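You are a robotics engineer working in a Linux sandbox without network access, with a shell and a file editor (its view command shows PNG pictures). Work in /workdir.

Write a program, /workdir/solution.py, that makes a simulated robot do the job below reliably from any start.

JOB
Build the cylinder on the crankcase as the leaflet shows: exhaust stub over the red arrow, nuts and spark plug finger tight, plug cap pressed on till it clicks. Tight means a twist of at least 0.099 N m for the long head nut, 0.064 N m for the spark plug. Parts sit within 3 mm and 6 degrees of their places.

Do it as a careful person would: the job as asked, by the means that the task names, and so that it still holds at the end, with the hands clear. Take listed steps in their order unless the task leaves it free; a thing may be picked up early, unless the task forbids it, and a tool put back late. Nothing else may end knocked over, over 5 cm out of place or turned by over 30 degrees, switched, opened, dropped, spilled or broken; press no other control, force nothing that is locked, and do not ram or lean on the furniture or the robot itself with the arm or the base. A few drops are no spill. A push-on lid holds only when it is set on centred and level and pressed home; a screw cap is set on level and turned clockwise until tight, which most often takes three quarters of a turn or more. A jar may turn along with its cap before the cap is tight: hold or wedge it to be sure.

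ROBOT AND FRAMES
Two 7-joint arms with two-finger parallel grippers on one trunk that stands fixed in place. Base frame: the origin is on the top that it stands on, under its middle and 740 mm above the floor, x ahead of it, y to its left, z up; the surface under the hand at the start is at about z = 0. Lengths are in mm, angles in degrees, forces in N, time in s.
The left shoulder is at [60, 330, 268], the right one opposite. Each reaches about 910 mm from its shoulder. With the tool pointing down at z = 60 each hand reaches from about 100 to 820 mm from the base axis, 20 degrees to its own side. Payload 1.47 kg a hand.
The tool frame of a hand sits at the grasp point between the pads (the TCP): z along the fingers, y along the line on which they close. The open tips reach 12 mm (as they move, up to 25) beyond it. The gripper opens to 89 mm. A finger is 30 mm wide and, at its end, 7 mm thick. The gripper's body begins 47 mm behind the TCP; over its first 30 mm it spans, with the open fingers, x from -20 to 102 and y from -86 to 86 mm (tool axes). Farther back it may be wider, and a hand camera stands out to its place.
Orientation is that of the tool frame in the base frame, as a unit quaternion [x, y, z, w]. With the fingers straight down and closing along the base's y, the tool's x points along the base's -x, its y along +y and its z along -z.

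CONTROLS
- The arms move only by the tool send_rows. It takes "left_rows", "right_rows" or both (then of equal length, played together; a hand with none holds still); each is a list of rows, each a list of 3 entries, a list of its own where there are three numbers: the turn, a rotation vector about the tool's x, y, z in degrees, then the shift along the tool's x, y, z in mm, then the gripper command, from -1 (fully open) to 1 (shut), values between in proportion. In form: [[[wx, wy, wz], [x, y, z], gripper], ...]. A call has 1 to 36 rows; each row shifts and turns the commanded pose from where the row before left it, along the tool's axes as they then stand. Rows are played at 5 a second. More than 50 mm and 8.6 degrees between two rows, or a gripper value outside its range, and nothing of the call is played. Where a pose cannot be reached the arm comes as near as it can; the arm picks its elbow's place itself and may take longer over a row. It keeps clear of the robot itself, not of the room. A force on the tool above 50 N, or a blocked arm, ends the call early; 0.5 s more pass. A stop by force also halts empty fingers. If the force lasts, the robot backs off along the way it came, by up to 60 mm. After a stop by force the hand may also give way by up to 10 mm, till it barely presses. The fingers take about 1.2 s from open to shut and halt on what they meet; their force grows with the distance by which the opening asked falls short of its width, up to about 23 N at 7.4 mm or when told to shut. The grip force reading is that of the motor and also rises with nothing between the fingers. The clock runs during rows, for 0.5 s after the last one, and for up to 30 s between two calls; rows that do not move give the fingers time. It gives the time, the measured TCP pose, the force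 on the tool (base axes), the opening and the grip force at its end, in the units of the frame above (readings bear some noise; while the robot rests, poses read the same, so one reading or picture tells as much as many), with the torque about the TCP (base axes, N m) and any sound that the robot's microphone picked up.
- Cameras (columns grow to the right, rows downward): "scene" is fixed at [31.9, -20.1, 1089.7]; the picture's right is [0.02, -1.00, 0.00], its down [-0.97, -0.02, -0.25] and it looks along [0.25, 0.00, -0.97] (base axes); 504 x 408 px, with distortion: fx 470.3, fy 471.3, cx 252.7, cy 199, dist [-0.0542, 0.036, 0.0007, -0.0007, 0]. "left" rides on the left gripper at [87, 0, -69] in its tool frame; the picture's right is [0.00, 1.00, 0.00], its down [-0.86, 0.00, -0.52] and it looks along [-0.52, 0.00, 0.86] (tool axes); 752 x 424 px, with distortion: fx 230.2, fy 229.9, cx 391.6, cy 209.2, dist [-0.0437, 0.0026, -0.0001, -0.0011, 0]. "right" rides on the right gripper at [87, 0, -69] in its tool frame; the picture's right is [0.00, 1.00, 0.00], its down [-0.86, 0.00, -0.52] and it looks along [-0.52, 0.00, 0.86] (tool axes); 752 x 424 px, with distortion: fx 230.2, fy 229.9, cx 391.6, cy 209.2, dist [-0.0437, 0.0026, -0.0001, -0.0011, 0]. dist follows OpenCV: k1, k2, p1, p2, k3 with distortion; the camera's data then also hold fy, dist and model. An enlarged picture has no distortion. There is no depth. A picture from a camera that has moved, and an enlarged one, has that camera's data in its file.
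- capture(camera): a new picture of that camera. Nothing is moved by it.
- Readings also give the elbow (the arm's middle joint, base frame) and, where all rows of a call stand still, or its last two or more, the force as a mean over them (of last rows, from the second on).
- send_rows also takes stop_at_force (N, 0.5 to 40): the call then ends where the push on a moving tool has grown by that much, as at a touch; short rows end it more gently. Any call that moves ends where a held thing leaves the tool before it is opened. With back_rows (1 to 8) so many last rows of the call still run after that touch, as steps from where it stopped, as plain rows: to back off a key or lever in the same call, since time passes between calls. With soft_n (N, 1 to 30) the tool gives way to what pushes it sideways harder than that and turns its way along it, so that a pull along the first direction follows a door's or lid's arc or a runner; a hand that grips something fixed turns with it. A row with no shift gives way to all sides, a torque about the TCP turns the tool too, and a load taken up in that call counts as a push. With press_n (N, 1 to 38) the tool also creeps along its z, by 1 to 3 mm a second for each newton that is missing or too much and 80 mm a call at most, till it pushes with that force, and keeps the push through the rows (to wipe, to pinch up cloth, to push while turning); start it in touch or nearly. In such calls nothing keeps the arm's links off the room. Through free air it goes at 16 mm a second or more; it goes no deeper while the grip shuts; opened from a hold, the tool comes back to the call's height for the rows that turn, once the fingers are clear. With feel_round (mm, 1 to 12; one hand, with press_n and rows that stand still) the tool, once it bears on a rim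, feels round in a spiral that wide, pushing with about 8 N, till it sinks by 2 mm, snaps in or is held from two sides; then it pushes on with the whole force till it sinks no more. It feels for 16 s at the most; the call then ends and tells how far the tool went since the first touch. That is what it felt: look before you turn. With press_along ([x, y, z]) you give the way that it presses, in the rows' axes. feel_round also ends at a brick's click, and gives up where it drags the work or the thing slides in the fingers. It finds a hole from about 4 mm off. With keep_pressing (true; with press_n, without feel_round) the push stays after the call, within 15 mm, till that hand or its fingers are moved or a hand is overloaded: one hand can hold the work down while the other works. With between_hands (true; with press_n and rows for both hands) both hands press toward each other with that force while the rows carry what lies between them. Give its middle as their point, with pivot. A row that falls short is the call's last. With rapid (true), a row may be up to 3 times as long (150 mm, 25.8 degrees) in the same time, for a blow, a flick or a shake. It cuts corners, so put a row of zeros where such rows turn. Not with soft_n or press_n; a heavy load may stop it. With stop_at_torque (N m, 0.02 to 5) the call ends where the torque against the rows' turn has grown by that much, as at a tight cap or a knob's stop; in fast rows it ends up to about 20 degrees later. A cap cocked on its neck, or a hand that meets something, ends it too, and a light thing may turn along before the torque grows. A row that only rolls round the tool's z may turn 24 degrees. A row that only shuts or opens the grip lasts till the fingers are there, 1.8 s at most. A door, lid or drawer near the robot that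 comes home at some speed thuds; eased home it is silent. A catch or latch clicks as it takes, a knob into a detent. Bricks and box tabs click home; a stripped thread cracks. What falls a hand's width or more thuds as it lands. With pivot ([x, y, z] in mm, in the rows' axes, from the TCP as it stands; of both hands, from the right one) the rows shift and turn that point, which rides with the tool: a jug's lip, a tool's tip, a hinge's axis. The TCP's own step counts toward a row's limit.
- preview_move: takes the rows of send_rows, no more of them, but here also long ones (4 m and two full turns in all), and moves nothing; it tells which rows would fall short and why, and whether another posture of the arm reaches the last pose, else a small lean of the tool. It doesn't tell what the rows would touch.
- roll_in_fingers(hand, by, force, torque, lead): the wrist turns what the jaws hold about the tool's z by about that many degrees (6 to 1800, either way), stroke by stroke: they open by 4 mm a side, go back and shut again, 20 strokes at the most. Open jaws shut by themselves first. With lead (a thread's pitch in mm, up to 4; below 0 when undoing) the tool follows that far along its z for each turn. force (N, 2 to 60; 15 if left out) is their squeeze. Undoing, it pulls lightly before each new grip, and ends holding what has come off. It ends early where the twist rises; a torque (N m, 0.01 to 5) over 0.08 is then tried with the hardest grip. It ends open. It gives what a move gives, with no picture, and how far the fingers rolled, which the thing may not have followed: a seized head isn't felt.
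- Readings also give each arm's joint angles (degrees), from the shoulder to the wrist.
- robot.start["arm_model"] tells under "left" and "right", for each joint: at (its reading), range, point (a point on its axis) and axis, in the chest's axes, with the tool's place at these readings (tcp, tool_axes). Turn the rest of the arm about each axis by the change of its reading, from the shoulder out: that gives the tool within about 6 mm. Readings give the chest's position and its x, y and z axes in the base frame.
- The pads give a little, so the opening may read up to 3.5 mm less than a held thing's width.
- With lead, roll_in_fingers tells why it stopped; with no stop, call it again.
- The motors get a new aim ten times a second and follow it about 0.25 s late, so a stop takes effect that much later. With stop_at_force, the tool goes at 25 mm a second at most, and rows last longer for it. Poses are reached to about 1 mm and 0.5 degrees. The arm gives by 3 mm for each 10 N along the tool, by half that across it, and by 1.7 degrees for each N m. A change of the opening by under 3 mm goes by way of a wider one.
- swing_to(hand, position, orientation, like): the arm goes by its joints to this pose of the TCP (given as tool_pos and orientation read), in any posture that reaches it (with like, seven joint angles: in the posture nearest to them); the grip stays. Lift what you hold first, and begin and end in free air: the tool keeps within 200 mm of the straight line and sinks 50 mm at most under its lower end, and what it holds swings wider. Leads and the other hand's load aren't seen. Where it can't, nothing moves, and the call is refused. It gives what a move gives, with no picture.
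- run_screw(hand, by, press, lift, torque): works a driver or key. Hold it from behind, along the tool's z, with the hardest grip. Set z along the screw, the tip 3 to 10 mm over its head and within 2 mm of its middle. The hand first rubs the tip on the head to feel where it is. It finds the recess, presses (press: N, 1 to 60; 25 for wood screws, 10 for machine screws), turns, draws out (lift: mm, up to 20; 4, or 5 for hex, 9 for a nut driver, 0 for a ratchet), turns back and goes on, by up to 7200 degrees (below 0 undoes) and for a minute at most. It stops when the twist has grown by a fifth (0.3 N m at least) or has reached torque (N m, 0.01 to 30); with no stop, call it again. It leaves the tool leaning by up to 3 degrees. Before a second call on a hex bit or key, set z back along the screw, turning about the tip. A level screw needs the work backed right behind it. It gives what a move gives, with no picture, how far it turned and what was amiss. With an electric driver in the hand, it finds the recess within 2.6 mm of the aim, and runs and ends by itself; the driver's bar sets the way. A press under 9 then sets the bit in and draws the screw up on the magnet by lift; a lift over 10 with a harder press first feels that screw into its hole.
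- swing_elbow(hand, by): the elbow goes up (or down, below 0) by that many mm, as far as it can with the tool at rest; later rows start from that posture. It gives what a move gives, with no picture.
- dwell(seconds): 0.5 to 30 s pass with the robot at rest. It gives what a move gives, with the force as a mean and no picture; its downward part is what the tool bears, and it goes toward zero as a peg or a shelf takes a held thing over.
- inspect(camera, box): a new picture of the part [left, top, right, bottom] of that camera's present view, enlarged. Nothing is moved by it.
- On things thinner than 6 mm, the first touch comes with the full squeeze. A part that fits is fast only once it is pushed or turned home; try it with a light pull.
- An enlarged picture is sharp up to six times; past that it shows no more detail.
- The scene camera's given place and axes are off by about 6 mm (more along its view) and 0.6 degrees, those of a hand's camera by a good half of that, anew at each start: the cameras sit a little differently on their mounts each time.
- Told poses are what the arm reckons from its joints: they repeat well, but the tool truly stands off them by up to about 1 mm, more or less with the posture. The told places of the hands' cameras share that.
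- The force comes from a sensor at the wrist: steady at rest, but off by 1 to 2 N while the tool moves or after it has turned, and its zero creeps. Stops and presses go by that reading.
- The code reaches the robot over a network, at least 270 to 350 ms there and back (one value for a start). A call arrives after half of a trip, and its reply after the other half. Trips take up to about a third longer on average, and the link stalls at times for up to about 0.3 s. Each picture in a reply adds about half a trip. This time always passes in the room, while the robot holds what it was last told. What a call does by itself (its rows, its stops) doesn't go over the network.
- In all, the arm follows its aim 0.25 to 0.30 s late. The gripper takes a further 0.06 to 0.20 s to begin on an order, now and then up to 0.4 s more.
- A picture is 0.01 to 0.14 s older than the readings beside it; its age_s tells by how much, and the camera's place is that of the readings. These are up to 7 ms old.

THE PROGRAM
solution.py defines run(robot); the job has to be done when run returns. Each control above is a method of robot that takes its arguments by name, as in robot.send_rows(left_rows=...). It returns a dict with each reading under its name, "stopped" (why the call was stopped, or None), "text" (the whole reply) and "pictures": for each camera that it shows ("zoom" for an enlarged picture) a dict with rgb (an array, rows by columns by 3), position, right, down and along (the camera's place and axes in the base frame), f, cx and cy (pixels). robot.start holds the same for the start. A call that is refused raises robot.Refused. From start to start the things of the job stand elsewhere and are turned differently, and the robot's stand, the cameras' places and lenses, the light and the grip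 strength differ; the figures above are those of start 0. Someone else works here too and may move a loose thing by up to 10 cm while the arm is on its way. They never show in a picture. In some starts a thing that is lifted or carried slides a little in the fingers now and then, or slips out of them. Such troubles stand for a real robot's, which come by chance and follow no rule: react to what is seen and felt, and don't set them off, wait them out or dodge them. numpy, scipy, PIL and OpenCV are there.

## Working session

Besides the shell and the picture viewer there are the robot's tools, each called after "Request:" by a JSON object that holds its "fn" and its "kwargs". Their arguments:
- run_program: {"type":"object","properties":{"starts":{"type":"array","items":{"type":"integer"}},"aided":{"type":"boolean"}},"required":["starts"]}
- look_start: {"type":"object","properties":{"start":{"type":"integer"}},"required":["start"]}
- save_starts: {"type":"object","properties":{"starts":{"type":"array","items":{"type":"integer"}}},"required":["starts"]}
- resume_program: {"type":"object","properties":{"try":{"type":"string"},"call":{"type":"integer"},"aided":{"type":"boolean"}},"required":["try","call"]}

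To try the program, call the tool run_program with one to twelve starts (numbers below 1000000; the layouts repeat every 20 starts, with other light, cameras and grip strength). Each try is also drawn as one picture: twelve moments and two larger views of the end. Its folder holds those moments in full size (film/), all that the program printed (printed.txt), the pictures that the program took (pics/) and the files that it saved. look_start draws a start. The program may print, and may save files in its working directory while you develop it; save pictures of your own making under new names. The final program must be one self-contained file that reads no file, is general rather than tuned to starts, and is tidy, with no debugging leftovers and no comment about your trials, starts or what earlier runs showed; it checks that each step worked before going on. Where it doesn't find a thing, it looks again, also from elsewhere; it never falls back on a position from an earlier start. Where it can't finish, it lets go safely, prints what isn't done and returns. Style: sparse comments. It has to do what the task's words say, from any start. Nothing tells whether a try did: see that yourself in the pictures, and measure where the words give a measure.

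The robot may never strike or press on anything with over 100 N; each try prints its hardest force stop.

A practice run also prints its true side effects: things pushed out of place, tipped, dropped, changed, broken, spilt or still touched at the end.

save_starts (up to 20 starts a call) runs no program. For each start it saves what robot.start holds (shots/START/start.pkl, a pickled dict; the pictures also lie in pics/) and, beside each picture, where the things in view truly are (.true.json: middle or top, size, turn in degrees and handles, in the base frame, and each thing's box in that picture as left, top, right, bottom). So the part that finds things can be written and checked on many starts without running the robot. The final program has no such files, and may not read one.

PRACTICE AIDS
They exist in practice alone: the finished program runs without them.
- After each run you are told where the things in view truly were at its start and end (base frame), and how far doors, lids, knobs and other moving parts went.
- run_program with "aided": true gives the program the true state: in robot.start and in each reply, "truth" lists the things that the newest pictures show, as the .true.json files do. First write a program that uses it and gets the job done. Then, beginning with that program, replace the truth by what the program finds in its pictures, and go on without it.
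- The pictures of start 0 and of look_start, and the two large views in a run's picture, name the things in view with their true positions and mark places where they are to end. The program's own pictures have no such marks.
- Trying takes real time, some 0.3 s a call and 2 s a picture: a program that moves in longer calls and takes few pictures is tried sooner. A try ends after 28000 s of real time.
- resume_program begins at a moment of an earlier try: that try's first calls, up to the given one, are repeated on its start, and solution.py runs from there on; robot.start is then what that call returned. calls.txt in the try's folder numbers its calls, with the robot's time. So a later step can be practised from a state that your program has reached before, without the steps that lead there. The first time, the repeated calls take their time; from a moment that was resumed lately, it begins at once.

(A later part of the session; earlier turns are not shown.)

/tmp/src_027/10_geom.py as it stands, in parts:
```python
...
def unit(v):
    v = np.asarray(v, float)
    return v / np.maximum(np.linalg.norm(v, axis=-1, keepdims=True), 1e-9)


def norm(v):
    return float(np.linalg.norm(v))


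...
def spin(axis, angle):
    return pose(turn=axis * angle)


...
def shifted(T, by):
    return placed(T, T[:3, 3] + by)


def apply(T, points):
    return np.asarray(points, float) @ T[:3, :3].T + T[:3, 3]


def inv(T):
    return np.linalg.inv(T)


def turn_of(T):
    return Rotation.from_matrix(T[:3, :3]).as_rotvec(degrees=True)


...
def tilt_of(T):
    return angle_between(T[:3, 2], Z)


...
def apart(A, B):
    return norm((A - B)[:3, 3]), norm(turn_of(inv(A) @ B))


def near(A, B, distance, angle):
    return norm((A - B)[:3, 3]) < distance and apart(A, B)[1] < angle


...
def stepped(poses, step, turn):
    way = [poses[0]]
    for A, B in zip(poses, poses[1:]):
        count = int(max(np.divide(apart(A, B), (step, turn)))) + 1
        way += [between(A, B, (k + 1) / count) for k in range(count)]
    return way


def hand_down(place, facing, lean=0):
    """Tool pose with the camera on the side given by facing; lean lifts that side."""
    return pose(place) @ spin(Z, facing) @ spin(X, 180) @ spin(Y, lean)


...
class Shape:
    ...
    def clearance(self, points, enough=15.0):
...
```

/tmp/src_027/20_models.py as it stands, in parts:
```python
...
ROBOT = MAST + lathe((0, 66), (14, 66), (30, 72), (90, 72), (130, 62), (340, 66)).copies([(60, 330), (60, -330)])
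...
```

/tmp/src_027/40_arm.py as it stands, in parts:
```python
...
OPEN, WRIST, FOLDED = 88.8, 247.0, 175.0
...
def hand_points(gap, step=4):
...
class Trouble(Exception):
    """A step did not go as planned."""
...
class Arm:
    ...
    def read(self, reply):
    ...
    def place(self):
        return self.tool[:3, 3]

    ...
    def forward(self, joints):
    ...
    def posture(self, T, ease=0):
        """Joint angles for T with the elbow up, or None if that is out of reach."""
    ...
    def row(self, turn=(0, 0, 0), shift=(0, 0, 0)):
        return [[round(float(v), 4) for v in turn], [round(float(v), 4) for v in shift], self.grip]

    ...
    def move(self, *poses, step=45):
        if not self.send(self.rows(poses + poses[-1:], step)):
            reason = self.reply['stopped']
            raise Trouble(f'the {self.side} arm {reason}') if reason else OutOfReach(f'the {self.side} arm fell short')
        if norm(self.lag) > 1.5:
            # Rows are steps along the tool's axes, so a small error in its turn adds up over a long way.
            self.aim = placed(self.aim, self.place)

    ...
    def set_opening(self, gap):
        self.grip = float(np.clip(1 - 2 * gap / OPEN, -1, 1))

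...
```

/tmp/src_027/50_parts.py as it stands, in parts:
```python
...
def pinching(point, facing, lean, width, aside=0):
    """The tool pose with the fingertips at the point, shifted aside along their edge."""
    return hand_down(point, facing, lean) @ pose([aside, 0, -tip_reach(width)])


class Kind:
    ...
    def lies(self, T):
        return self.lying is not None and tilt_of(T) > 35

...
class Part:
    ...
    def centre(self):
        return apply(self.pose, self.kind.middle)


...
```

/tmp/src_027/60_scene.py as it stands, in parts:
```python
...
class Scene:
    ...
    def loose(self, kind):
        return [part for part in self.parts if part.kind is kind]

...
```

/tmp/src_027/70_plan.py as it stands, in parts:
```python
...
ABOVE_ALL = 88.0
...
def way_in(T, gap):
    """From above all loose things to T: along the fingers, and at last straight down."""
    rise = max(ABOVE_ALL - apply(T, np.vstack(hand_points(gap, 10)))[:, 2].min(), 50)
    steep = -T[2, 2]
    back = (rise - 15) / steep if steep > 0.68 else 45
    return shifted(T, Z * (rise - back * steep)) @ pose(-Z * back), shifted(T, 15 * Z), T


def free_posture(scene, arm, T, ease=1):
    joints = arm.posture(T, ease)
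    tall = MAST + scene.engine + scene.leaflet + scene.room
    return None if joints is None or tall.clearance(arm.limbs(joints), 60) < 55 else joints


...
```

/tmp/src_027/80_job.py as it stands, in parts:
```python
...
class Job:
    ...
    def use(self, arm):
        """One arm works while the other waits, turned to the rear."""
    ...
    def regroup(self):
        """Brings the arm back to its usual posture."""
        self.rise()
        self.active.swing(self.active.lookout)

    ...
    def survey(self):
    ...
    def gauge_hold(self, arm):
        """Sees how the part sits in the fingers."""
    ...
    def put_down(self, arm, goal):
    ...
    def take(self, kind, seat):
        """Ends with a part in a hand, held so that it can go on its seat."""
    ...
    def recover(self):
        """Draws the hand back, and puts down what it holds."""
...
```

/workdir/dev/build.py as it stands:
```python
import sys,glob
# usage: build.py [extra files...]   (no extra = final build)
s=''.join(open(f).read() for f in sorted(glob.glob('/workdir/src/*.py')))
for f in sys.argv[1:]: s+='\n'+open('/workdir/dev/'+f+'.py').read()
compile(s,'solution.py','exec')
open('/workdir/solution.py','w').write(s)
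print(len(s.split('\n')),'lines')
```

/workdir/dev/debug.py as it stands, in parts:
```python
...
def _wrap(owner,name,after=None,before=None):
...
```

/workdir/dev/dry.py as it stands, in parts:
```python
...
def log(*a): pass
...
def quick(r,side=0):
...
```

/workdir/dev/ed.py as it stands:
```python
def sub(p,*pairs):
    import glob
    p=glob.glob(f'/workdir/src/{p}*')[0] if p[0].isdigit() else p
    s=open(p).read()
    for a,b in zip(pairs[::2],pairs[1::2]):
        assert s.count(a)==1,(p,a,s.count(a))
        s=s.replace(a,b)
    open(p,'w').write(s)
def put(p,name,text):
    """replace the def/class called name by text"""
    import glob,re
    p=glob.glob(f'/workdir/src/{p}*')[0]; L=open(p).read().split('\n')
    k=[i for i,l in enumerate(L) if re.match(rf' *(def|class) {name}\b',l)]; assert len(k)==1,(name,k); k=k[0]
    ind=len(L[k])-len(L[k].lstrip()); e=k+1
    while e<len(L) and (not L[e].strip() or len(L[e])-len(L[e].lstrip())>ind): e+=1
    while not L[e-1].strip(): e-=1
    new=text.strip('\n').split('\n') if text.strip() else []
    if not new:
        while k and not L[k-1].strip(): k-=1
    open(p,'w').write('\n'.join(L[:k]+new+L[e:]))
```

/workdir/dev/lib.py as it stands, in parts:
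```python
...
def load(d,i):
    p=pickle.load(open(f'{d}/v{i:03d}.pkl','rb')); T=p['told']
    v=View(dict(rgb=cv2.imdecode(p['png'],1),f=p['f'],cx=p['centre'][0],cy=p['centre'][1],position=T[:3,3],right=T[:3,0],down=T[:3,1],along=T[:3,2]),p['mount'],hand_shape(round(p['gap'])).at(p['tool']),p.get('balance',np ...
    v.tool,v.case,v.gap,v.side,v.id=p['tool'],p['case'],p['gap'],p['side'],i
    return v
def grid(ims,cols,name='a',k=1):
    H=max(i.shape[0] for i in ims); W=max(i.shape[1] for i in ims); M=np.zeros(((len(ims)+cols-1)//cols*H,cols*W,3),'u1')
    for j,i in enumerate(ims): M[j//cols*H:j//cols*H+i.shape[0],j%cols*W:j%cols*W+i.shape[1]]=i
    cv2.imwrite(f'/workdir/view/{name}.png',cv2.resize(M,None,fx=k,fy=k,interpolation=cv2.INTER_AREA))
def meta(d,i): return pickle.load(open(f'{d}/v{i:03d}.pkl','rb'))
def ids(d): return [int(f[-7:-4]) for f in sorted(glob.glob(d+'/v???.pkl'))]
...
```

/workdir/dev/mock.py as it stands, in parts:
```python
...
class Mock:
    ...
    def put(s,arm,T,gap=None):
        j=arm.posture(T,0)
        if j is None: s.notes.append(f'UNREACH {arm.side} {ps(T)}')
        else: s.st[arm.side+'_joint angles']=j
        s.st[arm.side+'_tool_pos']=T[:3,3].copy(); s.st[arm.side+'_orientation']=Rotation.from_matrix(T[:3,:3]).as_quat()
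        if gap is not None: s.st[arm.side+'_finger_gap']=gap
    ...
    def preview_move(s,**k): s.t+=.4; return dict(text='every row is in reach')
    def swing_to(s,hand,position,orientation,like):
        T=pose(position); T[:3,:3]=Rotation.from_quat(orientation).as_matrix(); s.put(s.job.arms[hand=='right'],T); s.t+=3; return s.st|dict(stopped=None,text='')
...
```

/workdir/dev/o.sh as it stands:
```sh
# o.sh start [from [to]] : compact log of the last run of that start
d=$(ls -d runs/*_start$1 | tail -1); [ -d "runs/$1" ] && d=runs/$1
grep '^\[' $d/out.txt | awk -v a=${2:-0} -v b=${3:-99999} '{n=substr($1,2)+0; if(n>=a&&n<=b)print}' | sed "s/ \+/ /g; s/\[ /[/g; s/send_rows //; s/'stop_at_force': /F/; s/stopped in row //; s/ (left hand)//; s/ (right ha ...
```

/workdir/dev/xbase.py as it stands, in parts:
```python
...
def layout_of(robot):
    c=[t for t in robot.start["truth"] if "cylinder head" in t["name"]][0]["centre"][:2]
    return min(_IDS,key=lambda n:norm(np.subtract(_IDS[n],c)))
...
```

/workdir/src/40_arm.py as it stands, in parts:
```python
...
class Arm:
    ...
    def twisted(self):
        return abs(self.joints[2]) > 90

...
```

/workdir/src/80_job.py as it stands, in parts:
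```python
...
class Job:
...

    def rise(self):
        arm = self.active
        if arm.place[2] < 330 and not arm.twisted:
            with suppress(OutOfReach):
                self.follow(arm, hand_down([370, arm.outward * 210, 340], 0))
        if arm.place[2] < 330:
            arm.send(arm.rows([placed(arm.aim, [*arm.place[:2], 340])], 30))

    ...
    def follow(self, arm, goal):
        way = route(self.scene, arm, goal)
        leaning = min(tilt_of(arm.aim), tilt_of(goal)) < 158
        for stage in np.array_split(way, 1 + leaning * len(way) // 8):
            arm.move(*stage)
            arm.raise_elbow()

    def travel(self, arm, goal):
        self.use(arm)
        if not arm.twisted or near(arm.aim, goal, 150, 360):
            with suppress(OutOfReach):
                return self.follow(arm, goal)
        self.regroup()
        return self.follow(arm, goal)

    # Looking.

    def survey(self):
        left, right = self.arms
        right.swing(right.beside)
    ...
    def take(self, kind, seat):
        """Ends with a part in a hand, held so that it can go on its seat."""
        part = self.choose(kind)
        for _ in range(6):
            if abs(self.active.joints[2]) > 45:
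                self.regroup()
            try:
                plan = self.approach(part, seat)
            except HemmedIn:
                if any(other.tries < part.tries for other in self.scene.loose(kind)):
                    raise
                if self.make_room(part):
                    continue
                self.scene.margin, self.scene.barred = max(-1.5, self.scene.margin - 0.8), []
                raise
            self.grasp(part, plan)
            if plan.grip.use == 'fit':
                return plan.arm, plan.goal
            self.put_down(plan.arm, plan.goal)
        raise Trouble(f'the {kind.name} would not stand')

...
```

View /workdir/runs/027_start235/film/07_622s.png

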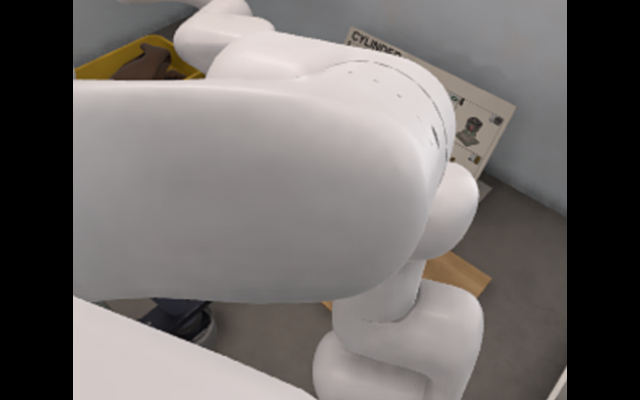

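```bash
cd /workdir && W=250 sh dev/o.sh 220 | awk '/== nut/{c++} c>=4' | grep -v 'preview_move\|relocate' | head -42; W=330 sh dev/o.sh 220 | grep preview_move | sed 's/.*preview_move//; s/short by.*//; s/row [0-9 ]*//g' | sort | uniq -c | sort -rn | head
```

```text
[422 1251s] == nut real 3421
[424 1271s] rec nut v79 [141.4 -271.3 6.5] 0.78 [132.1 -269.8 6.8] y82 t89.6 az-8 T[-0. 0.2 0.1] y172 t90
[426 1274s] rec nut v80 [142. -271.2 6.9] 0.72 [132.3 -269.6 6.8] y82 t89.7 az-8 T[-0.1 0. 0.2] y172 t90
[426 1274s] tri [131.9 -269.8 6.5] y82 t90.0 az-8 T[0.2 0.2 0.5] y172 t90
[426 1274s] RECOVER no hand can get at the nut; trying again [349.3 -279.7 150.6] y85 t179.7 88.8 [40.1 -33.8 -29.9 157.4 -20.2 54.3 -58.3]
[432 1293s] plan left stand 69.5 [149.7 -272.4 30.1] y-8 t145.0 az172 open 21.8 -> [371.4 -373.5 37.6] y-4 t125.0 az-4
[457 1348s] rec nut v82 [141.8 -271.2 6.5] 0.84 [131.1 -269.6 6.3] y81 t90.2 az-9 T[1. 0.2 0.8] y172 t90
[459 1351s] rec nut v83 [141. -271.2 6.2] 0.82 [130.8 -269.4 6.2] y81 t90.2 az-9 T[1.3 -0.1 0.8] y172 t90
[459 1351s] tri [131.3 -269.6 6.5] y81 t90.0 az-9 T[0.9 0.1 0.5] y172 t90
[459 1351s] RECOVER no hand can get at the nut; trying again [335.8 -232.1 149.9] y-55 t179.8 88.8 [5.8 -30. 14. 157.7 8.8 52. 67.5]
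[465 1374s] plan left stand 76.96 [149.1 -272.3 30.1] y-9 t145.0 az171 open 21.8 -> [374.7 -363.9 37.6] y-28 t125.0 az-28
[488 1396s] plan right shift 178.66 [144.3 -269.5 30.7] y27 t143.0 az-153 open 31 -> [399.4 -373.5 40.6] y-3 t143.0 az177
[496 1427s] plan right shift 166.03 [144.3 -269.5 30.7] y27 t143.0 az-153 open 31 -> [399. -375.3 40.6] y-3 t143.0 az177
[499 1444s] rec nut v85 [141.1 -271.1 6.5] 0.77 [131.9 -270.2 6.7] y82 t89.8 az-8 T[0.2 0.6 0.2] y172 t90
[501 1447s] rec nut v86 [141.8 -271.6 6.8] 0.69 [132.1 -270.3 6.8] y81 t90.4 az-8 T[0. 0.8 0.3] y172 t90
[501 1447s] tri [131.7 -270.3 6.5] y82 t90.0 az-8 T[0.4 0.8 0.5] y172 t90
[502 1447s] plan left shift 302.78 [147.6 -268.6 29.3] y-152 t130.0 az-152 open 38 -> [388.6 -374.7 39.2] y-3 t130.0 az-3
[512 1475s] plan right shift 345.56 [147.5 -268.6 30.7] y28 t143.0 az-152 open 31 -> [402.6 -373.6 40.6] y-3 t143.0 az177
[518 1517s] rec nut v87 [141.6 -271.8 6.5] 0.78 [129.7 -269.7 5.1] y80 t90.6 az-9 T[2.4 0.2 2. ] y172 t90
[520 1520s] rec nut v88 [139.6 -271.2 5. ] 0.85 [129.4 -269.8 4.9] y80 t90.7 az-9 T[2.7 0.3 2.2] y172 t90
[520 1520s] tri [131.3 -269.9 6.5] y81 t90.0 az-9 T[0.8 0.4 0.5] y172 t90
[521 1520s] plan right shift 232.84 [147.1 -268.3 30.7] y27 t143.0 az-153 open 31 -> [402.2 -375.4 40.5] y-3 t143.0 az177
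[524 1533s] rec nut v89 [141.2 -271.4 6.5] 0.77 [131.5 -270.2 6.5] y81 t90.0 az-9 T[0.7 0.7 0.5] y172 t90
[526 1536s] rec nut v90 [141.3 -271.7 6.5] 0.63 [132.6 -270.3 7.2] y82 t90.6 az-8 T[-0.5 0.7 -0.1] y172 t90
[526 1536s] tri [131.5 -270.4 6.5] y82 t90.0 az-8 T[0.6 0.7 0.5] y172 t90
[526 1536s] plan left stand 474.12 [157.8 -274. 28.5] y172 t130.0 az172 open 21.8 -> [376.9 -363.2 41.5] y147 t140.0 az-33
[533 1564s] plan right shift 680.93 [147.3 -268.6 30.7] y28 t143.0 az-152 open 31 -> [402.6 -373.6 40.6] y-2 t143.0 az178
[539 1605s] rec nut v91 [141.4 -271.7 6.5] 0.73 [130.4 -269.5 5.3] y81 t90.4 az-9 T[1.8 -0. 1.8] y172 t90
[541 1608s] rec nut v92 [140.2 -271. 5.2] 0.85 [129.4 -269.3 5.1] y80 t91.0 az-9 T[2.7 -0.2 2. ] y172 t90
[541 1608s] tri [131.4 -269.5 6.5] y81 t90.0 az-9 T[0.7 0.1 0.5] y172 t90
[541 1608s] RECOVER no grasp was found for the nut; trying again [296.8 -341.9 150.5] y15 t179.8 88.8 [11.4 -46.3 -14.7 166.8 -12.2 58.9 -7.3]
[546 1618s] plan right shift 233.68 [147.2 -268. 30.7] y27 t143.0 az-153 open 31 -> [402.2 -375.4 40.6] y-3 t143.0 az177
[549 1637s] rec nut v94 [141.3 -271.1 6.5] 0.76 [131.7 -270.2 6.4] y82 t89.9 az-8 T[0.4 0.6 0.6] y172 t90
[551 1640s] rec nut v95 [141.6 -271.6 6.4] 0.72 [132.1 -270.3 6.8] y-97 t90.5 az-8 T[0. 0.7 0.3] y172 t90
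[551 1640s] tri [131.8 -270.2 6.5] y-98 t90.0 az-8 T[0.3 0.7 0.5] y172 t90
[551 1640s] plan left shift 272.58 [154.9 -269.4 29.4] y-170 t130.0 az-170 open 27 -> [383. -370.3 39.2] y-21 t130.0 az-21
[558 1669s] plan right shift 265.57 [147.6 -268.5 30.7] y28 t143.0 az-152 open 31 -> [402.6 -373.6 40.6] y-3 t143.0 az177
[564 1707s] rec nut v96 [141.7 -271.7 6.5] 0.75 [132.1 -269.8 6.8] y-99 t89.6 az-8 T[-0. 0.2 0.1] y172 t90
[566 1712s] rec nut v97 [142. -271.2 6.9] 0.76 [132.3 -269.6 6.8] y-98 t89.8 az-8 T[-0.2 -0. 0.2] y172 t90
[566 1712s] tri [131.9 -269.8 6.5] y-98 t90.0 az-8 T[0.2 0.2 0.5] y172 t90
[566 1712s] RECOVER no hand can get at the nut; trying again [350.6 -279. 151.2] y85 t179.7 88.8 [36.7 -32.3 -26.5 157. -17.3 53.9 -60.5]
[572 1732s] plan left stand 69.47 [149.8 -272.4 30.1] y-8 t145.0 az172 open 21.8 -> [375.4 -362.7 37.6] y-32 t125.0 az-32
    150  {} ["left hand would fall short: (: the arm would meet the robots body; 
     31  {} ["right hand would fall short: (: the arm would meet the robots body; 
      4  {} [left hand would fall short: (: joint 4 at its end (1 is at the shoulder); 
      1  {} [left hand would fall short: (: the arm would meet the other arm; 
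```

```bash
cd /workdir && cat dev/e8.py dev/x8.sh; cat dev/mock.py | cut -c1-220
```

```text
def _down(job,arm):
    part=arm.load; grip=Grip(inv(arm.held),round(arm.width),min(OPEN,round(arm.width)+9),0,'stand')
    spots=[s for s in job.scene.free_spots(part) if s[1]>-150] or job.scene.free_spots(part)
    g=spot_for(job.scene,job.scene.things(),arm,part,grip,spots)[1]
    job.put_down(arm,part.pose if g is None else g); return part
def _st(arm,w,z0=0): log('     ',w,'gap',arm.gap,'z',arm.place[2]-z0,arm.reply[arm.side+'_wrist_force'],'ff',arm.reply[arm.side+'_finger_force'])
def _above(job,arm,part,opening,lean=0,aside=0,turn=0):
    arm.set_opening(opening)
    for k in range(2):
        f=(wrap(heading(part.pose[:3,0]),90) if part.kind.large else 0)+turn
        T=pinching(part.pose[:3,3],f,lean,opening,aside)
        if k==0: job.travel(arm,shifted(T,45*Z)); job.examine(arm,part)
    return T
def _touch(arm,T):
    arm.move(shifted(T,8*Z)); T=shifted(T,arm.lag*[1,1,0])
    arm.feel(*(shifted(T,-Z*d) for d in range(-5,6)),force=3); return placed(T,[*T[:2,3],arm.place[2]])
def _attempt(job,arm,part,opening,asks,pre,lean=0,aside=0,height=None,turn=0):
    log('TRY',part.kind.name,opening,asks,'pre',pre,'lean',lean,aside,height)
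    T=_above(job,arm,part,opening,lean,aside,turn); z0=T[2,3]
    if height is None: T=_touch(arm,T)
    else: T=shifted(T,Z*height); arm.move(T,T)
    _st(arm,'touch',z0)
    if pre: arm.move(shifted(T,-Z*pre))
    for a in asks: arm.open_to(a); _st(arm,a,z0)
    g=arm.gap
    arm.send(arm.rows([shifted(T,20*Z)],5)); _st(arm,'up',z0)
    arm.send(arm.rows([shifted(T,[0,0,90]),shifted(T,[40,0,130]),shifted(T,[0,0,90]),shifted(T,40*Z),shifted(T,40*Z)]))
    arm.look(apply(arm.tool,25*Z),part.kind.radius+30)
    log('   RESULT gap',arm.gap,_tr(part.kind,part.pose))
    arm.feel(shifted(T,2*Z),force=3); arm.open_to(opening); arm.move(shifted(T,45*Z))
def _drag(job,arm,part,offset,opening,pre,by):
    log('DRAG',part.kind.name,offset,opening,pre,by)
    T=_above(job,arm,part,opening)@pose(offset); z0=T[2,3]; T=shifted(_touch(arm,T),-Z*pre); _st(arm,'touch',z0)
    U=T@pose(by); arm.send(arm.rows([T,U,U],4)); _st(arm,'dragged',z0); arm.move(shifted(arm.aim,45*Z))
    arm.look(apply(arm.tool,60*Z),part.kind.radius+50); log('   RESULT moved',(U-T)[:3,3],_tr(part.kind,part.pose))
    if _TRUTH[0]:
        ts=[t['centre'] for t in _TRUTH[0] if part.kind.name in t['name']]
        if ts: part.pose=placed(part.pose,[*min(ts,key=lambda c:norm(c-part.centre))[:2],part.pose[2,3]])
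def _profile(job,arm,part):
    spot=job.scene.free_spots(part)[0]; arm.set_opening(0)
    for ax,a in (Y,0),(Y,-15),(Y,25),(Y,45),(X,-12),(X,-25),(X,-35),(X,-42):
        T=hand_down(spot,0)@spin(ax,a)@pose(-Z*tip_reach(0))
        low=apply(T,hand_points(0)[0])[:,2].min()-spot[2]; T=shifted(T,-Z*low)
        job.travel(arm,shifted(T,60*Z)); U=_touch(arm,T); arm.move(shifted(U,-1.5*Z)); arm.send([arm.row()]*3)
        log('PROFILE',ax,a,'model low',low); _st(arm,'',T[2,3]); arm.move(shifted(T,60*Z))
def _run(robot):
    job,arm=quick(robot); n=job.n
    kind=washer if n in (1,2,3,4,5,6) else base_gasket if n in (7,8,9) else head_gasket
    job.scene.parts.sort(key=lambda p:-p.centre[1])
    if n==5:
        part=job.scene.loose(washer)[0]; _profile(job,arm,part)
    elif n!=6: part=_down(job,job.take(kind,kind.seats[0])[0])
    A=lambda *a,**k:_attempt(job,arm,part,*a,**k); D=lambda *a:_drag(job,arm,part,*a)
    todo={1:[(A,24,[14],1),(A,24,[12.5],2),(A,24,[13],4),(A,24,[11],7),(A,24,[15],0.5)],
     2:[(A,24,[20.5,17.4,14.3],1),(A,24,[20,16.8,13.6,10.4],2),(A,24,[19,15.8,12.6,9.4,6.2],6),(A,24,[17,14,0],10)],
     3:[(A,24,[14],1,45,15),(A,24,[12],2,45,15),(A,24,[13],2,20,14),(A,24,[13],2,-25,-14),(A,24,[13],2,4,12)],
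     4:[(D,[0,0,0],0,2,[25,0,0]),(D,[0,0,0],0,1,[-25,0,0]),(D,[-28,0,0],5,0.8,[30,0,0]),(D,[0,20,0],0,0.8,[0,-30,0]),(D,[0,0,0],20,0.8,[0,25,0])],
     5:[],6:[],
     7:[(A,8,[24],1),(A,8,[28],2),(A,8,[40],2),(A,8,[22,25.2],4)],
     8:[(A,OPEN,[78],-2),(A,OPEN,[77],0),(A,OPEN,[75],2),(D,[0,0,0],8,0.8,[30,0,0]),(D,[0,0,0],8,0.8,[0,-30,0]),(D,[0,0,0],55,1,[-30,0,0])],
     9:[(A,24,[37],1,25,15),(A,24,[42],2,45,15),(A,OPEN,[77],-1,45,15),(A,OPEN,[74],0,45,15)],
     10:[(A,3,[18],1),(A,3,[22],2),(A,3,[34],2),(A,3,[16,19.2],4)],
     11:[(A,70,[60],0),(A,70,[58],2),(A,20,[33],1,-25,-15),(D,[0,0,0],3,0.8,[30,0,0]),(D,[0,0,0],44,1,[-30,0,0])]}[n]
    if n==6:
        for part,hs in zip(job.scene.loose(washer),((-2,-1.2,-0.6,0,0.5),(-2.5,-1.8,-1.2,-0.6))):
            for h in hs:
                try: _attempt(job,arm,part,24,[13.5] if len(hs)==5 else [0],0,height=h)
                except (Trouble,ValueError) as e: log(e); break
    for f,*a in todo:
        try: f(*a)
        except Trouble as e: log(e); job.scene.parts+=[part]*(part not in job.scene.parts)
for s in "$@"; do echo; echo "#### $s"; W=160 sh dev/o.sh $s | grep -v " rec \|plan \|cal\|leaflet\|crankcase\|F3\|grasped\|put down" | sed 's/^\[[0-9]* [0-9]*s\] //; s/ gap / g/; s/stops so far.*hardest/HARD/' | tr '\n' '|' | sed 's/|\(TRY\|DRAG\|PROFILE\)/\n\1/g'; done
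# kinematic mock of the robot: tests planner and flow on the truth layouts
exec(open('/workdir/dev/lib.py').read())
sys.path.insert(0,'/workdir/dev'); from truth import truth
KN={'barrel':barrel,'copper':head_gasket,'green':base_gasket,'cylinder head':head,'washer':washer,'dowel':dowel,'nut':nut,'cap':cap,'spark':plug}
AZ={(7,'spark plug'):179,(17,'spark plug'):0,(16,'plug cap'):0}
def layout(s):
    if glob.glob(f'/workdir/dev/scene{s}.pkl'):
        case,lf,parts=pickle.load(open(f'/workdir/dev/scene{s}.pkl','rb')); sc=Scene(case); sc.leaflet=Shape(lf)
        sc.parts=[Part(next(k for k in STEPS if k.name==n),T) for n,T in parts]; return sc
    ts=truth(s); g=[t for t in ts if 'green base' in t['name']][0]['centre']; case=pose([g[0]+17,g[1]-305,0]); sc=Scene(case)
    lf=[t for t in ts if 'leaflet' in t['name']]
    sc.leaflet=LEAFLET.at(pose([case[0,3]+219,case[1,3],0])).plain()
    for t in ts:
        k=next((k for n,k in KN.items() if n in t['name']),None)
        if not k: continue
        R=spin(Z,t['yaw']+90)
        if t['tilt']>35: R=spin(Z,AZ.get((s,k.name),t['yaw'])+90)@spin(X,t['tilt'])
        elif t['tilt']: R=spin(Y,-t['tilt'])@R
        T=k.centred(R,t['centre'])
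        if k is barrel: T=T@pose(8*X)
        if k.height<2: T[2,3]=17
        sc.parts.append(Part(k,T))
    return sc
class Mock:
    class Refused(Exception): pass
    def __init__(s,n):
        s.start=pickle.load(open(f'/workdir/shots/{n}/start.pkl','rb')); s.t=0; s.st=dict(s.start); s.notes=[]; s.width=None; s.floor=None
    def put(s,arm,T,gap=None):
        j=arm.posture(T,0)
        if j is None: s.notes.append(f'UNREACH {arm.side} {ps(T)}')
        else: s.st[arm.side+'_joint angles']=j
        s.st[arm.side+'_tool_pos']=T[:3,3].copy(); s.st[arm.side+'_orientation']=Rotation.from_matrix(T[:3,:3]).as_quat()
        if gap is not None: s.st[arm.side+'_finger_gap']=gap
    def send_rows(s,left_rows=None,right_rows=None,**o):
        arm=s.job.arms[left_rows is None]; T=arm.aim; rows=left_rows or right_rows; assert 0<len(rows)<=36; stop=None; s.t+=0.9
        for w,d,g in rows:
            assert norm(d)<=50 and (norm(w)<=8.6 or (norm(w[:2])<1e-6 and abs(w[2])<=24)),(w,d)
            T=T@pose(d,w); s.t+=0.2+2*('feel_round' in o)
            if 'stop_at_force' in o and arm.load and norm((T@arm.held-arm.case)[:2,3])<45:
                k=arm.load.kind; fl={nut:173,plug:147.6,cap:169.3}.get(k,k.seats[0][2,3])
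                if (T@arm.held)[2,3]<fl: T=shifted(T,Z*(fl-(T@arm.held)[2,3])); stop='touch'; break
        gap=OPEN*(1-g)/2
        s.put(arm,T,max(s.width or 0,gap) if gap<max(1,min(s.width or 0,arm.gap+.1)) else gap)
        return s.st|dict(stopped=stop,text='heard: snap')
    def dwell(s,**k): return s.st|dict(stopped=None,text='')
    def preview_move(s,**k): s.t+=.4; return dict(text='every row is in reach')
    def swing_to(s,hand,position,orientation,like):
        T=pose(position); T[:3,:3]=Rotation.from_quat(orientation).as_matrix(); s.put(s.job.arms[hand=='right'],T); s.t+=3; return s.st|dict(stopped=None,text='')
    def roll_in_fingers(s,hand,**k):
        s.t+=15; s.st[hand+'_finger_gap']=21; return s.st|dict(stopped='torque asked',text='')
def trial(n,verbose):
    r=Mock(n); j=r.job=Job(r); j.scene=layout(n)
    for a in j.arms: a.case=j.scene.case
    j.arms[0].swing(j.arms[0].lookout); j.use(j.arms[1]); out=[]
    j.search=lambda *a:None; j.examine=lambda a,p:None; j.gauge_hold=lambda a:None; j.check=lambda *a:True; cnt=[]; j.seen_at=lambda *a:True
    g=j.grasp
    def grasp(part,plan):
        r.width=plan.grip.width; T=plan.way[-1]
        out.append(f'{part.kind.name.split()[-1][:4]}:{plan.arm.side[0]}{"" if plan.grip.use=="fit" else plan.grip.use+"%d"%(180-tilt_of(T))+"/"}{plan.cost:.0f}')
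        if verbose: print(part.kind.name,plan.arm.side,plan.grip.use,round(plan.cost),ps(T),'->',ps(plan.goal@plan.grip.hand),f'roll {plan.arm.roll(T):.0f} {plan.arm.roll(plan.goal@plan.grip.hand):.0f} t={r.t:.0f}')
        g(part,plan)
    j.grasp=grasp; t=time.time()
    for k in STEPS:
        for seat in k.seats:
            if not j.scene.loose(k): j.scene.add(k,seat); continue
            try:
                j.scene.margin=MARGIN
                try: j.fit(k,seat)
                except HemmedIn: out.append('H'); j.fit(k,seat)
                j.finish(k,seat)
            except Trouble as e:
                out.append(f'!!{e}'); j.active.load=None; j.scene.add(k,seat)
    j.rise()
    print(n,f'sim {r.t:.0f} cpu {time.time()-t:.0f}',' '.join(out),r.notes[:3],flush=True)
if __name__=='__main__':
    for n in map(int,sys.argv[1:]): trial(n,len(sys.argv)==2)
```

```bash
cd /workdir && W=330 sh dev/o.sh 220 432 500 | grep preview_move | sed 's/ > preview_move {} .//; s/ hand would fall short//; s/the arm would meet the//; s/None//g; s/ [0-9]*s\]/]/; s/mm and//; s/degrees//; s/posture of the arm reaches the last pose/posture/' | cut -c1-170 | awk 'NR<=8 || NR%4==0'; python3 - <<'EOF'
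exec(open('dev/lib.py').read())
d='runs/027_start220'
grid([load(d,i).rgb.astype('u1')[:,:,::-1] for i in (79,82)]+[cv2.resize(cv2.imread('start0/pics/000_scene.png')[180:340,300:500],None,fx=2.6,fy=2.6,interpolation=cv2.INTER_CUBIC)]+[load(d,i).rgb.astype('u1')[:,:,::-1] for i in ids(d) if meta(d,i)['wide'] and meta(d,i)['side']=='right'][:1],2,'a',0.8)
EOF
```

```text
[432]"right: row 5 6 (row 5:  robots body; short by 31.0  0.0 ; no clear posture reaches the last pose from here)"]   
[438]"left: row 8 9 (row 8:  robots body; short by 14.0  0.0 ; another posture)"]   
[439]"left: row 8 9 (row 8:  robots body; short by 17.0  0.0 ; another posture)"]   
[440]"left: row 8 9 (row 8:  robots body; short by 20.0  0.0 ; another posture)"]   
[441]"left: row 10 11 (row 10:  robots body; short by 12.0  0.0 ; another posture)"]   
[442]"left: row 8 (row 8:  robots body; short by 8.0  0.0 ; another posture)"]   
[443]"left: row 8 (row 8:  robots body; short by 10.0  0.0 ; another posture)"]   
[444]"left: row 9 10 (row 9:  robots body; short by 22.0  0.0 ; another posture)"]   
[448]"left: row 9 (row 9:  robots body; short by 9.0  0.0 ; another posture)"]   
[464]"right: row 5 6 (row 5:  robots body; short by 38.0  0.0 ; no clear posture reaches the last pose from here)"]   
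[473]"left: row 8 9 (row 8:  robots body; short by 22.0  0.0 ; another posture)"]   
[477]"left: row 8 9 (row 8:  robots body; short by 12.0  0.0 ; another posture)"]   
[481]"left: row 8 9 (row 8:  robots body; short by 12.0  0.0 ; another posture)"]   
[485]"left: row 10 11 (row 10:  robots body; short by 11.0  0.0 ; another posture)"]   
[493]"right: row 4 5 (row 4:  robots body; short by 14.0  0.0 ; no clear posture reaches the last pose from here; it does with the tool turned by [-12.0 -2.0 9.0] degrees
```

View /workdir/view/a.png

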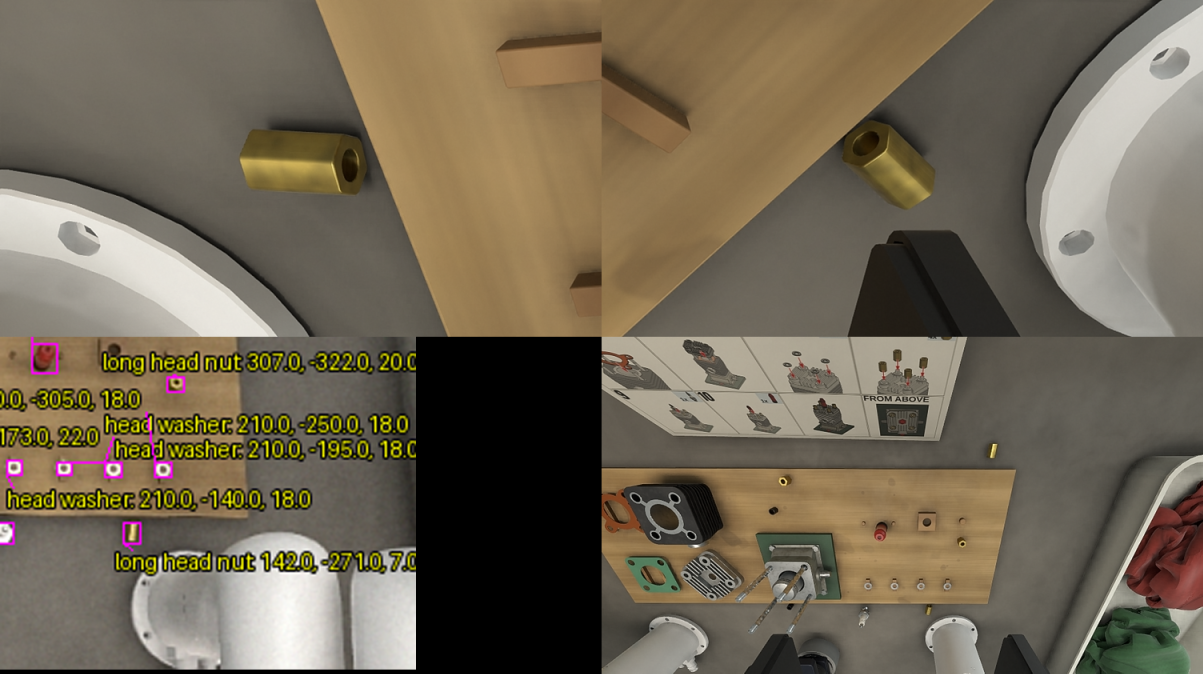

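```bash
cd /workdir
cat > /tmp/e.py <<'EOF'
exec(open('dev/ed.py').read())
put('70','route','''
def joint_steps(postures, size):
    """The postures with more between them; at size one the hand goes some 20 mm from each to the next."""
    step = size * np.array([2, 2, 2, 2, 5, 5, 9])
    return [joints for a, b in zip(postures, postures[1:]) if np.abs(b - a).max() > 0.05
            for joints in np.linspace(a, b, int(np.abs((b - a) / step).max()) + 2)[1:]]


def route(scene, arm, goal, by_joints=False):
    """The lowest clear way from where the hand is to the goal, as poses or as postures."""
    things = scene.things() + scene.ground
    points = np.vstack(hand_points(round(arm.gap), 10) + hand_points(round(OPEN * (1 - arm.grip) / 2), 10))
    if arm.load:
        points = np.vstack([points, apply(arm.held, arm.load.kind.skin)])
    ends = [(T[:3, 3], things.clearance(apply(T, points))) for T in (arm.aim, goal)]

    def raised(T, floor, pull):
        inward = unit([330 - T[0, 3], arm.outward * 100 - T[1, 3], 0])
        return shifted(T, Z * max(0, floor - apply(T, points)[:, 2].min()) + pull * inward)

    def shortfall(T):
        need = min(15, *(room - 1 + 0.1 * norm(T[:3, 3] - place) for place, room in ends))
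        return need - things.clearance(apply(T, points))

    fallback = 9, None
    for pulls in (0, 0), (0, 90), (90, 0), (90, 90), (170, 170):
        for floor in ABOVE_ALL, 140, scene.top + 20, 270:
            arc = arm.arc(raised(arm.aim, floor, pulls[0]), raised(goal, floor, pulls[1]))
            arc = [raised(T, floor - 3, 0) for T in arc]
            postures = [free_posture(scene, arm, T, 0) for T in arc[:-1:3] + arc[-1:] + [goal] * by_joints]
            if any(joints is None for joints in postures):
                continue
            if by_joints:
                way = joint_steps([arm.joints, *postures], 16)
                passed = (arm.forward(joints)[0] for joints in joint_steps([arm.joints, *postures], 1))
            else:
                way = [arc[0], *arc, arc[-1], goal]
                passed = stepped([arm.aim, *way], 23, 9)
            worst = 0
            for T in passed:
                worst = max(worst, shortfall(T))
                if worst >= fallback[0]:
                    break
            if worst <= 0:
                return way
            if worst < fallback[0]:
                fallback = worst, way
    if fallback[1] is None:
        raise Trouble(f'there is no clear way for the {arm.side} arm')
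    return fallback[1]
''')
put('40','swing','''
    def swing(self, T, like=None):
        reply = self.read(self.robot.swing_to(hand=self.side, position=T[:3, 3].tolist(),
                                              orientation=Rotation.from_matrix(T[:3, :3]).as_quat().tolist(),
                                              like=(self.posture(T) if like is None else like).tolist()))
        self.aim = T if near(T, self.tool, 3, 2) else self.tool
        if reply['stopped']:
            raise Trouble(f'the {self.side} arm {reply["stopped"]}')
''')
put('40','raise_elbow','')
sub('40','return abs(self.joints[2]) > 90','return abs(self.joints[2]) > 45 or self.joints[5] < 0')
put('80','rise','''
    def rise(self):
        arm = self.active
        if arm.place[2] < 330 or arm.twisted:
            self.travel(arm, hand_down([370, arm.outward * 210, 340], 0))
''')
put('80','regroup','')
put('80','follow','')
put('80','travel','''
    def travel(self, arm, goal):
        """An upright hand goes by rows, a leaning one by swings, since rows would twist the arm."""
        self.use(arm)
        if min(tilt_of(arm.aim), tilt_of(goal)) > 158 and not arm.twisted:
            with suppress(OutOfReach):
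                return arm.move(*route(self.scene, arm, goal))
        for joints in route(self.scene, arm, goal, by_joints=True):
            with suppress(self.robot.Refused):
                arm.swing(arm.forward(joints)[0], joints)
        return arm.move(*([goal] if near(arm.aim, goal, 5, 3) else route(self.scene, arm, goal)))
''')
sub('80','''            if abs(self.active.joints[2]) > 45:
                self.regroup()
''','','''        self.regroup()
''','')
sub('dev/mock.py',"s.put(s.job.arms[hand=='right'],T); s.t+=3;","s.put(s.job.arms[hand=='right'],T,j=np.array(like)); s.t+=2;","def put(s,arm,T,gap=None):\n        j=arm.posture(T,0)","def put(s,arm,T,gap=None,j=None):\n        j=arm.posture(T,0) if j is None else j")
EOF
python3 /tmp/e.py; (python3 dev/mock.py 0 9 3 > /tmp/m1.txt 2>&1 & python3 dev/mock.py 16 11 7 > /tmp/m2.txt 2>&1; wait; cat /tmp/m1.txt /tmp/m2.txt | cut -c1-330)
grep -h "grasped\|lowered" runs/027*/out.txt | sed 's/.*\[\([^]]*\)\]$/\1/' | awk '{a=$3<0?-$3:$3; n++; if(a>45)b++; if(a>60)c++; if(a>90)d++} END{print n,b,c,d}'; cat dev/e10.py | cut -c1-200
```

```text
0 sim 1009 cpu 52 dowe:r8 dowe:r33 gask:r22 barr:r1 gask:l1 head:r5 wash:l3 wash:l9 wash:l16 wash:l23 nut:l0 nut:l27 nut:lstand35/59 nut:l5 nut:rstand24/42 nut:r2 plug:l1 cap:l7 []
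9 sim 1060 cpu 56 dowe:r12 dowe:r8 gask:r28 barr:r5 gask:l1 head:l10 wash:l0 wash:l3 wash:l10 wash:l22 nut:l16 nut:r0 nut:rstand50/25 nut:r4 nut:rstand50/35 nut:r0 plug:r38 cap:rshift35/81 cap:rstand24/4 cap:r0 []
3 sim 946 cpu 50 dowe:r8 dowe:r9 gask:l49 barr:l1 gask:l1 head:r16 wash:r5 wash:r4 wash:r10 wash:l13 nut:r6 nut:r1 nut:r4 nut:rstand50/32 nut:r1 plug:r3 cap:l18 []
16 sim 1050 cpu 75 dowe:rstand37/60 dowe:r8 dowe:lstand20/103 dowe:l9 gask:r23 barr:r3 gask:l1 head:r5 wash:l17 wash:l22 wash:l28 wash:l33 nut:l9 nut:l8 nut:l51 nut:r0 plug:r3 cap:rshift0/86 cap:rstand35/0 cap:r14 []
11 sim 999 cpu 69 dowe:l30 dowe:l8 gask:r28 barr:r8 gask:l1 head:r12 wash:r0 wash:r10 wash:l11 wash:l22 nut:r28 nut:r3 nut:r6 nut:rshift19/107 nut:rstand35/17 nut:r0 plug:l20 cap:l13 []
7 sim 1026 cpu 53 dowe:r27 dowe:l15 gask:r28 barr:r8 gask:l1 head:r11 wash:r0 wash:r10 wash:l10 wash:l17 nut:l9 nut:l11 nut:r0 nut:rstand50/45 nut:r4 plug:rstand35/55 plug:r0 cap:r0 []
394 11 1 1
def _run(robot):
    job=Job(robot); left,right=job.arms
    right.swing(right.beside); right.swing(right.behind); arm=left
    for trial in range(4):
        if trial==2:
            left.swing(left.beside); left.swing(left.behind); arm=right; arm.swing(arm.beside)
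        if trial%2: arm.swing(arm.beside)
        arm.swing(arm.lookout); A=arm.lookout@inv(arm.aim)
        log('swung',(arm.tool-arm.lookout)[:3,3],turn_of(arm.tool@inv(arm.lookout))*10)
        for k,(x,y,z,f) in enumerate(((390,210,400,0),(250,-280,330,-70),(390,210,400,0),(420,450,260,20),(250,-280,330,-70),(250,-280,330,-70),(390,210,400,0))):
            if k==5: arm.read(robot.swing_elbow(hand=arm.side,by=30.))
            T=hand_down([x,arm.outward*y,z],arm.outward*f); rows=arm.rows(arm.arc(arm.aim,T)+[T,T,T])
            arm.read(robot.send_rows(**{arm.side+'_rows':rows}))
            for w,d,_ in rows: arm.aim=arm.aim@pose(d,w)
            log('  measured-hyp',(arm.tool-arm.aim)[:3,3],turn_of(arm.tool@inv(arm.aim))*10,'asked-hyp',(arm.tool-A@arm.aim)[:3,3],turn_of(arm.tool@inv(A@arm.aim))*10)
```

```bash
cd /workdir && cat > dev/e11.py <<'EOF'
_SW=[]
def _swb(a,T,like=None): _SW[:]=[_T[0],a.joints]
_wrap(Arm,'swing',lambda r,t,a,T,like=None:like is not None and log('   sw',_T[0]-_SW[0],*apart(T,a.tool),'moved',np.abs(like-_SW[1]).max(),'off',(a.joints-like).round()),_swb)
def _limit(job,arm,centre,az,facing,lean,opening,z,r0):
    u=apply(spin(Z,az),X)
    def at(r):
        T=pinching(np.r_[centre,0]+r*u,facing,lean,opening)
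        return shifted(T,Z*(z-apply(T,hand_points(opening)[0])[:,2].min()))
    hover=way_in(at(r0),OPEN)[0]
    if free_posture(job.scene,arm,hover,0) is None: return
    if not near(hover,arm.aim,100,1):
        try: job.travel(arm,hover)
        except Trouble as e: return log(e)
    rs=r0-2*np.arange(34); poses=[arm.aim]+[at(r) for r in rs]
    rows=[arm.row(turn_of(inv(A)@B),(inv(A)@B)[:3,3])[:2]+[1-2*opening/OPEN] for A,B in zip(poses,poses[1:])]
    text=job.robot.r.preview_move(**{arm.side+'_rows':rows})['text']
    bad=[int(k) for k in re.findall(r'\d+',text.split('(')[0])] if 'short' in text else []
    r=rs[bad[0]-1] if bad else None
    log('LIM',arm.side,centre,az,facing,lean,opening,z,'r',r,r and ROBOT.clearance(apply(at(r),hand_points(opening)[0]),99),r and ROBOT.clearance(apply(at(r),hand_points(opening)[1]),99),text.split('\n')[0].split('(',1)[-1][:150])
    _LIM.append((arm.side,opening,at(r or rs[-1]),r,text,arm.joints)); pickle.dump(_LIM,open('lim.pkl','wb'))
_LIM=[]
def _guard(robot,side):
    job,arm=quick(robot,side); arm.set_opening(22)
    if side:
        for az in 36,0:
            for f,lean in (0,-37),(0,-28),(0,-50),(-44,-37),(30,-37),(-70,-45),(150,50),(-150,50):
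                for opening,z in (22,1),(40,1),(22,20),(22,60): _limit(job,arm,(60,-330),az,az+f,lean,opening,z,150)
    else:
        for f,lean in (0,0),(45,0),(90,0),(0,-20),(0,-37),(-44,-37),(180,35),(180,50),(136,50),(180,65):
            for opening,z in (22,1),(0,1),(40,1),(22,20),(22,60): _limit(job,arm,(60,-330),36,36+f,lean,opening,z,190 if lean==0 else 150)
        for f,lean in (0,0),(0,-20),(0,-37),(180,50),(-50,-30):
            for opening,z in (22,1),(22,30): _limit(job,arm,(0,0),-20,-20+f,lean,opening,z,160 if lean==0 else 130)
def _stands(robot):
    job=Job(robot); job.survey(); sc=job.scene
    todo=[p for p in sc.parts if p.kind.lies(p.pose) or (p.kind.lying and ROBOT.clearance(p.centre[None],150)<75)]
    for part in todo:
        job.choose=lambda k,part=part:part
        for k in range(2):
            try:
                log('== take',part.kind.name,part.pose)
                arm,goal=job.take(part.kind,part.kind.seats[0]); log('TAKEN'); job.recover(); break
            except (Trouble,robot.Refused) as e:
                log('FAIL',e); job.recover()
                if part not in sc.parts: break
    if len(todo)<2:
        Arm.twisted=True
        for kind in barrel,head,washer:
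            job.choose=lambda k:sc.loose(k)[0]
            arm,goal=job.take(kind,kind.seats[0]); job.gauge_hold(arm); job.rise(); job.gauge_hold(arm); job.put_down(arm,arm.load.pose)
def _run(robot):
    n=layout_of(robot)
    if n in (1,2): _guard(robot,n-1)
    else: _stands(robot)
EOF
python3 dev/build.py debug xbase e11; cat dev/dry.py | cut -c1-200
```

```text
2048 lines
# dry.py exp N.. : runs an experiment against the mock
import sys; A=sys.argv[1:]; __name__='dry'
exec(open('/workdir/dev/mock.py').read())
def log(*a): pass
_TRUTH=[None]
def _tr(*a): return ""
def quick(r,side=0):
    j=r.job=Job(r); j.scene=layout(r.n); j.n=r.n
    for a in j.arms: a.case=j.scene.case
    arm=j.active=j.arms[side]; arm.swing(arm.lookout); j.arms=[arm,arm]
    j.search=lambda *a:None; j.examine=lambda a,p:None; j.gauge_hold=lambda a:None; j.check=lambda *a:True; j.seen_at=lambda *a:True; j.relocate=lambda a:None
    v=load('/workdir/runs/014_start7',49); arm.picture=lambda *a:v
    g=j.grasp
    def grasp(part,plan): r.width=plan.grip.width; g(part,plan)
    j.grasp=grasp
    return j,arm
for f in 'swing_elbow','dwell','preview_move':
    if not hasattr(Mock,f): setattr(Mock,f,lambda s,**k:s.st|dict(stopped=None,text=''))
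exec(open(f'/workdir/dev/{A[0]}.py').read())
for n in A[1:]:
    r=Mock(int(n)); r.n=int(n); _run(r); print(n,'ok',round(r.t),r.notes[:2])
```

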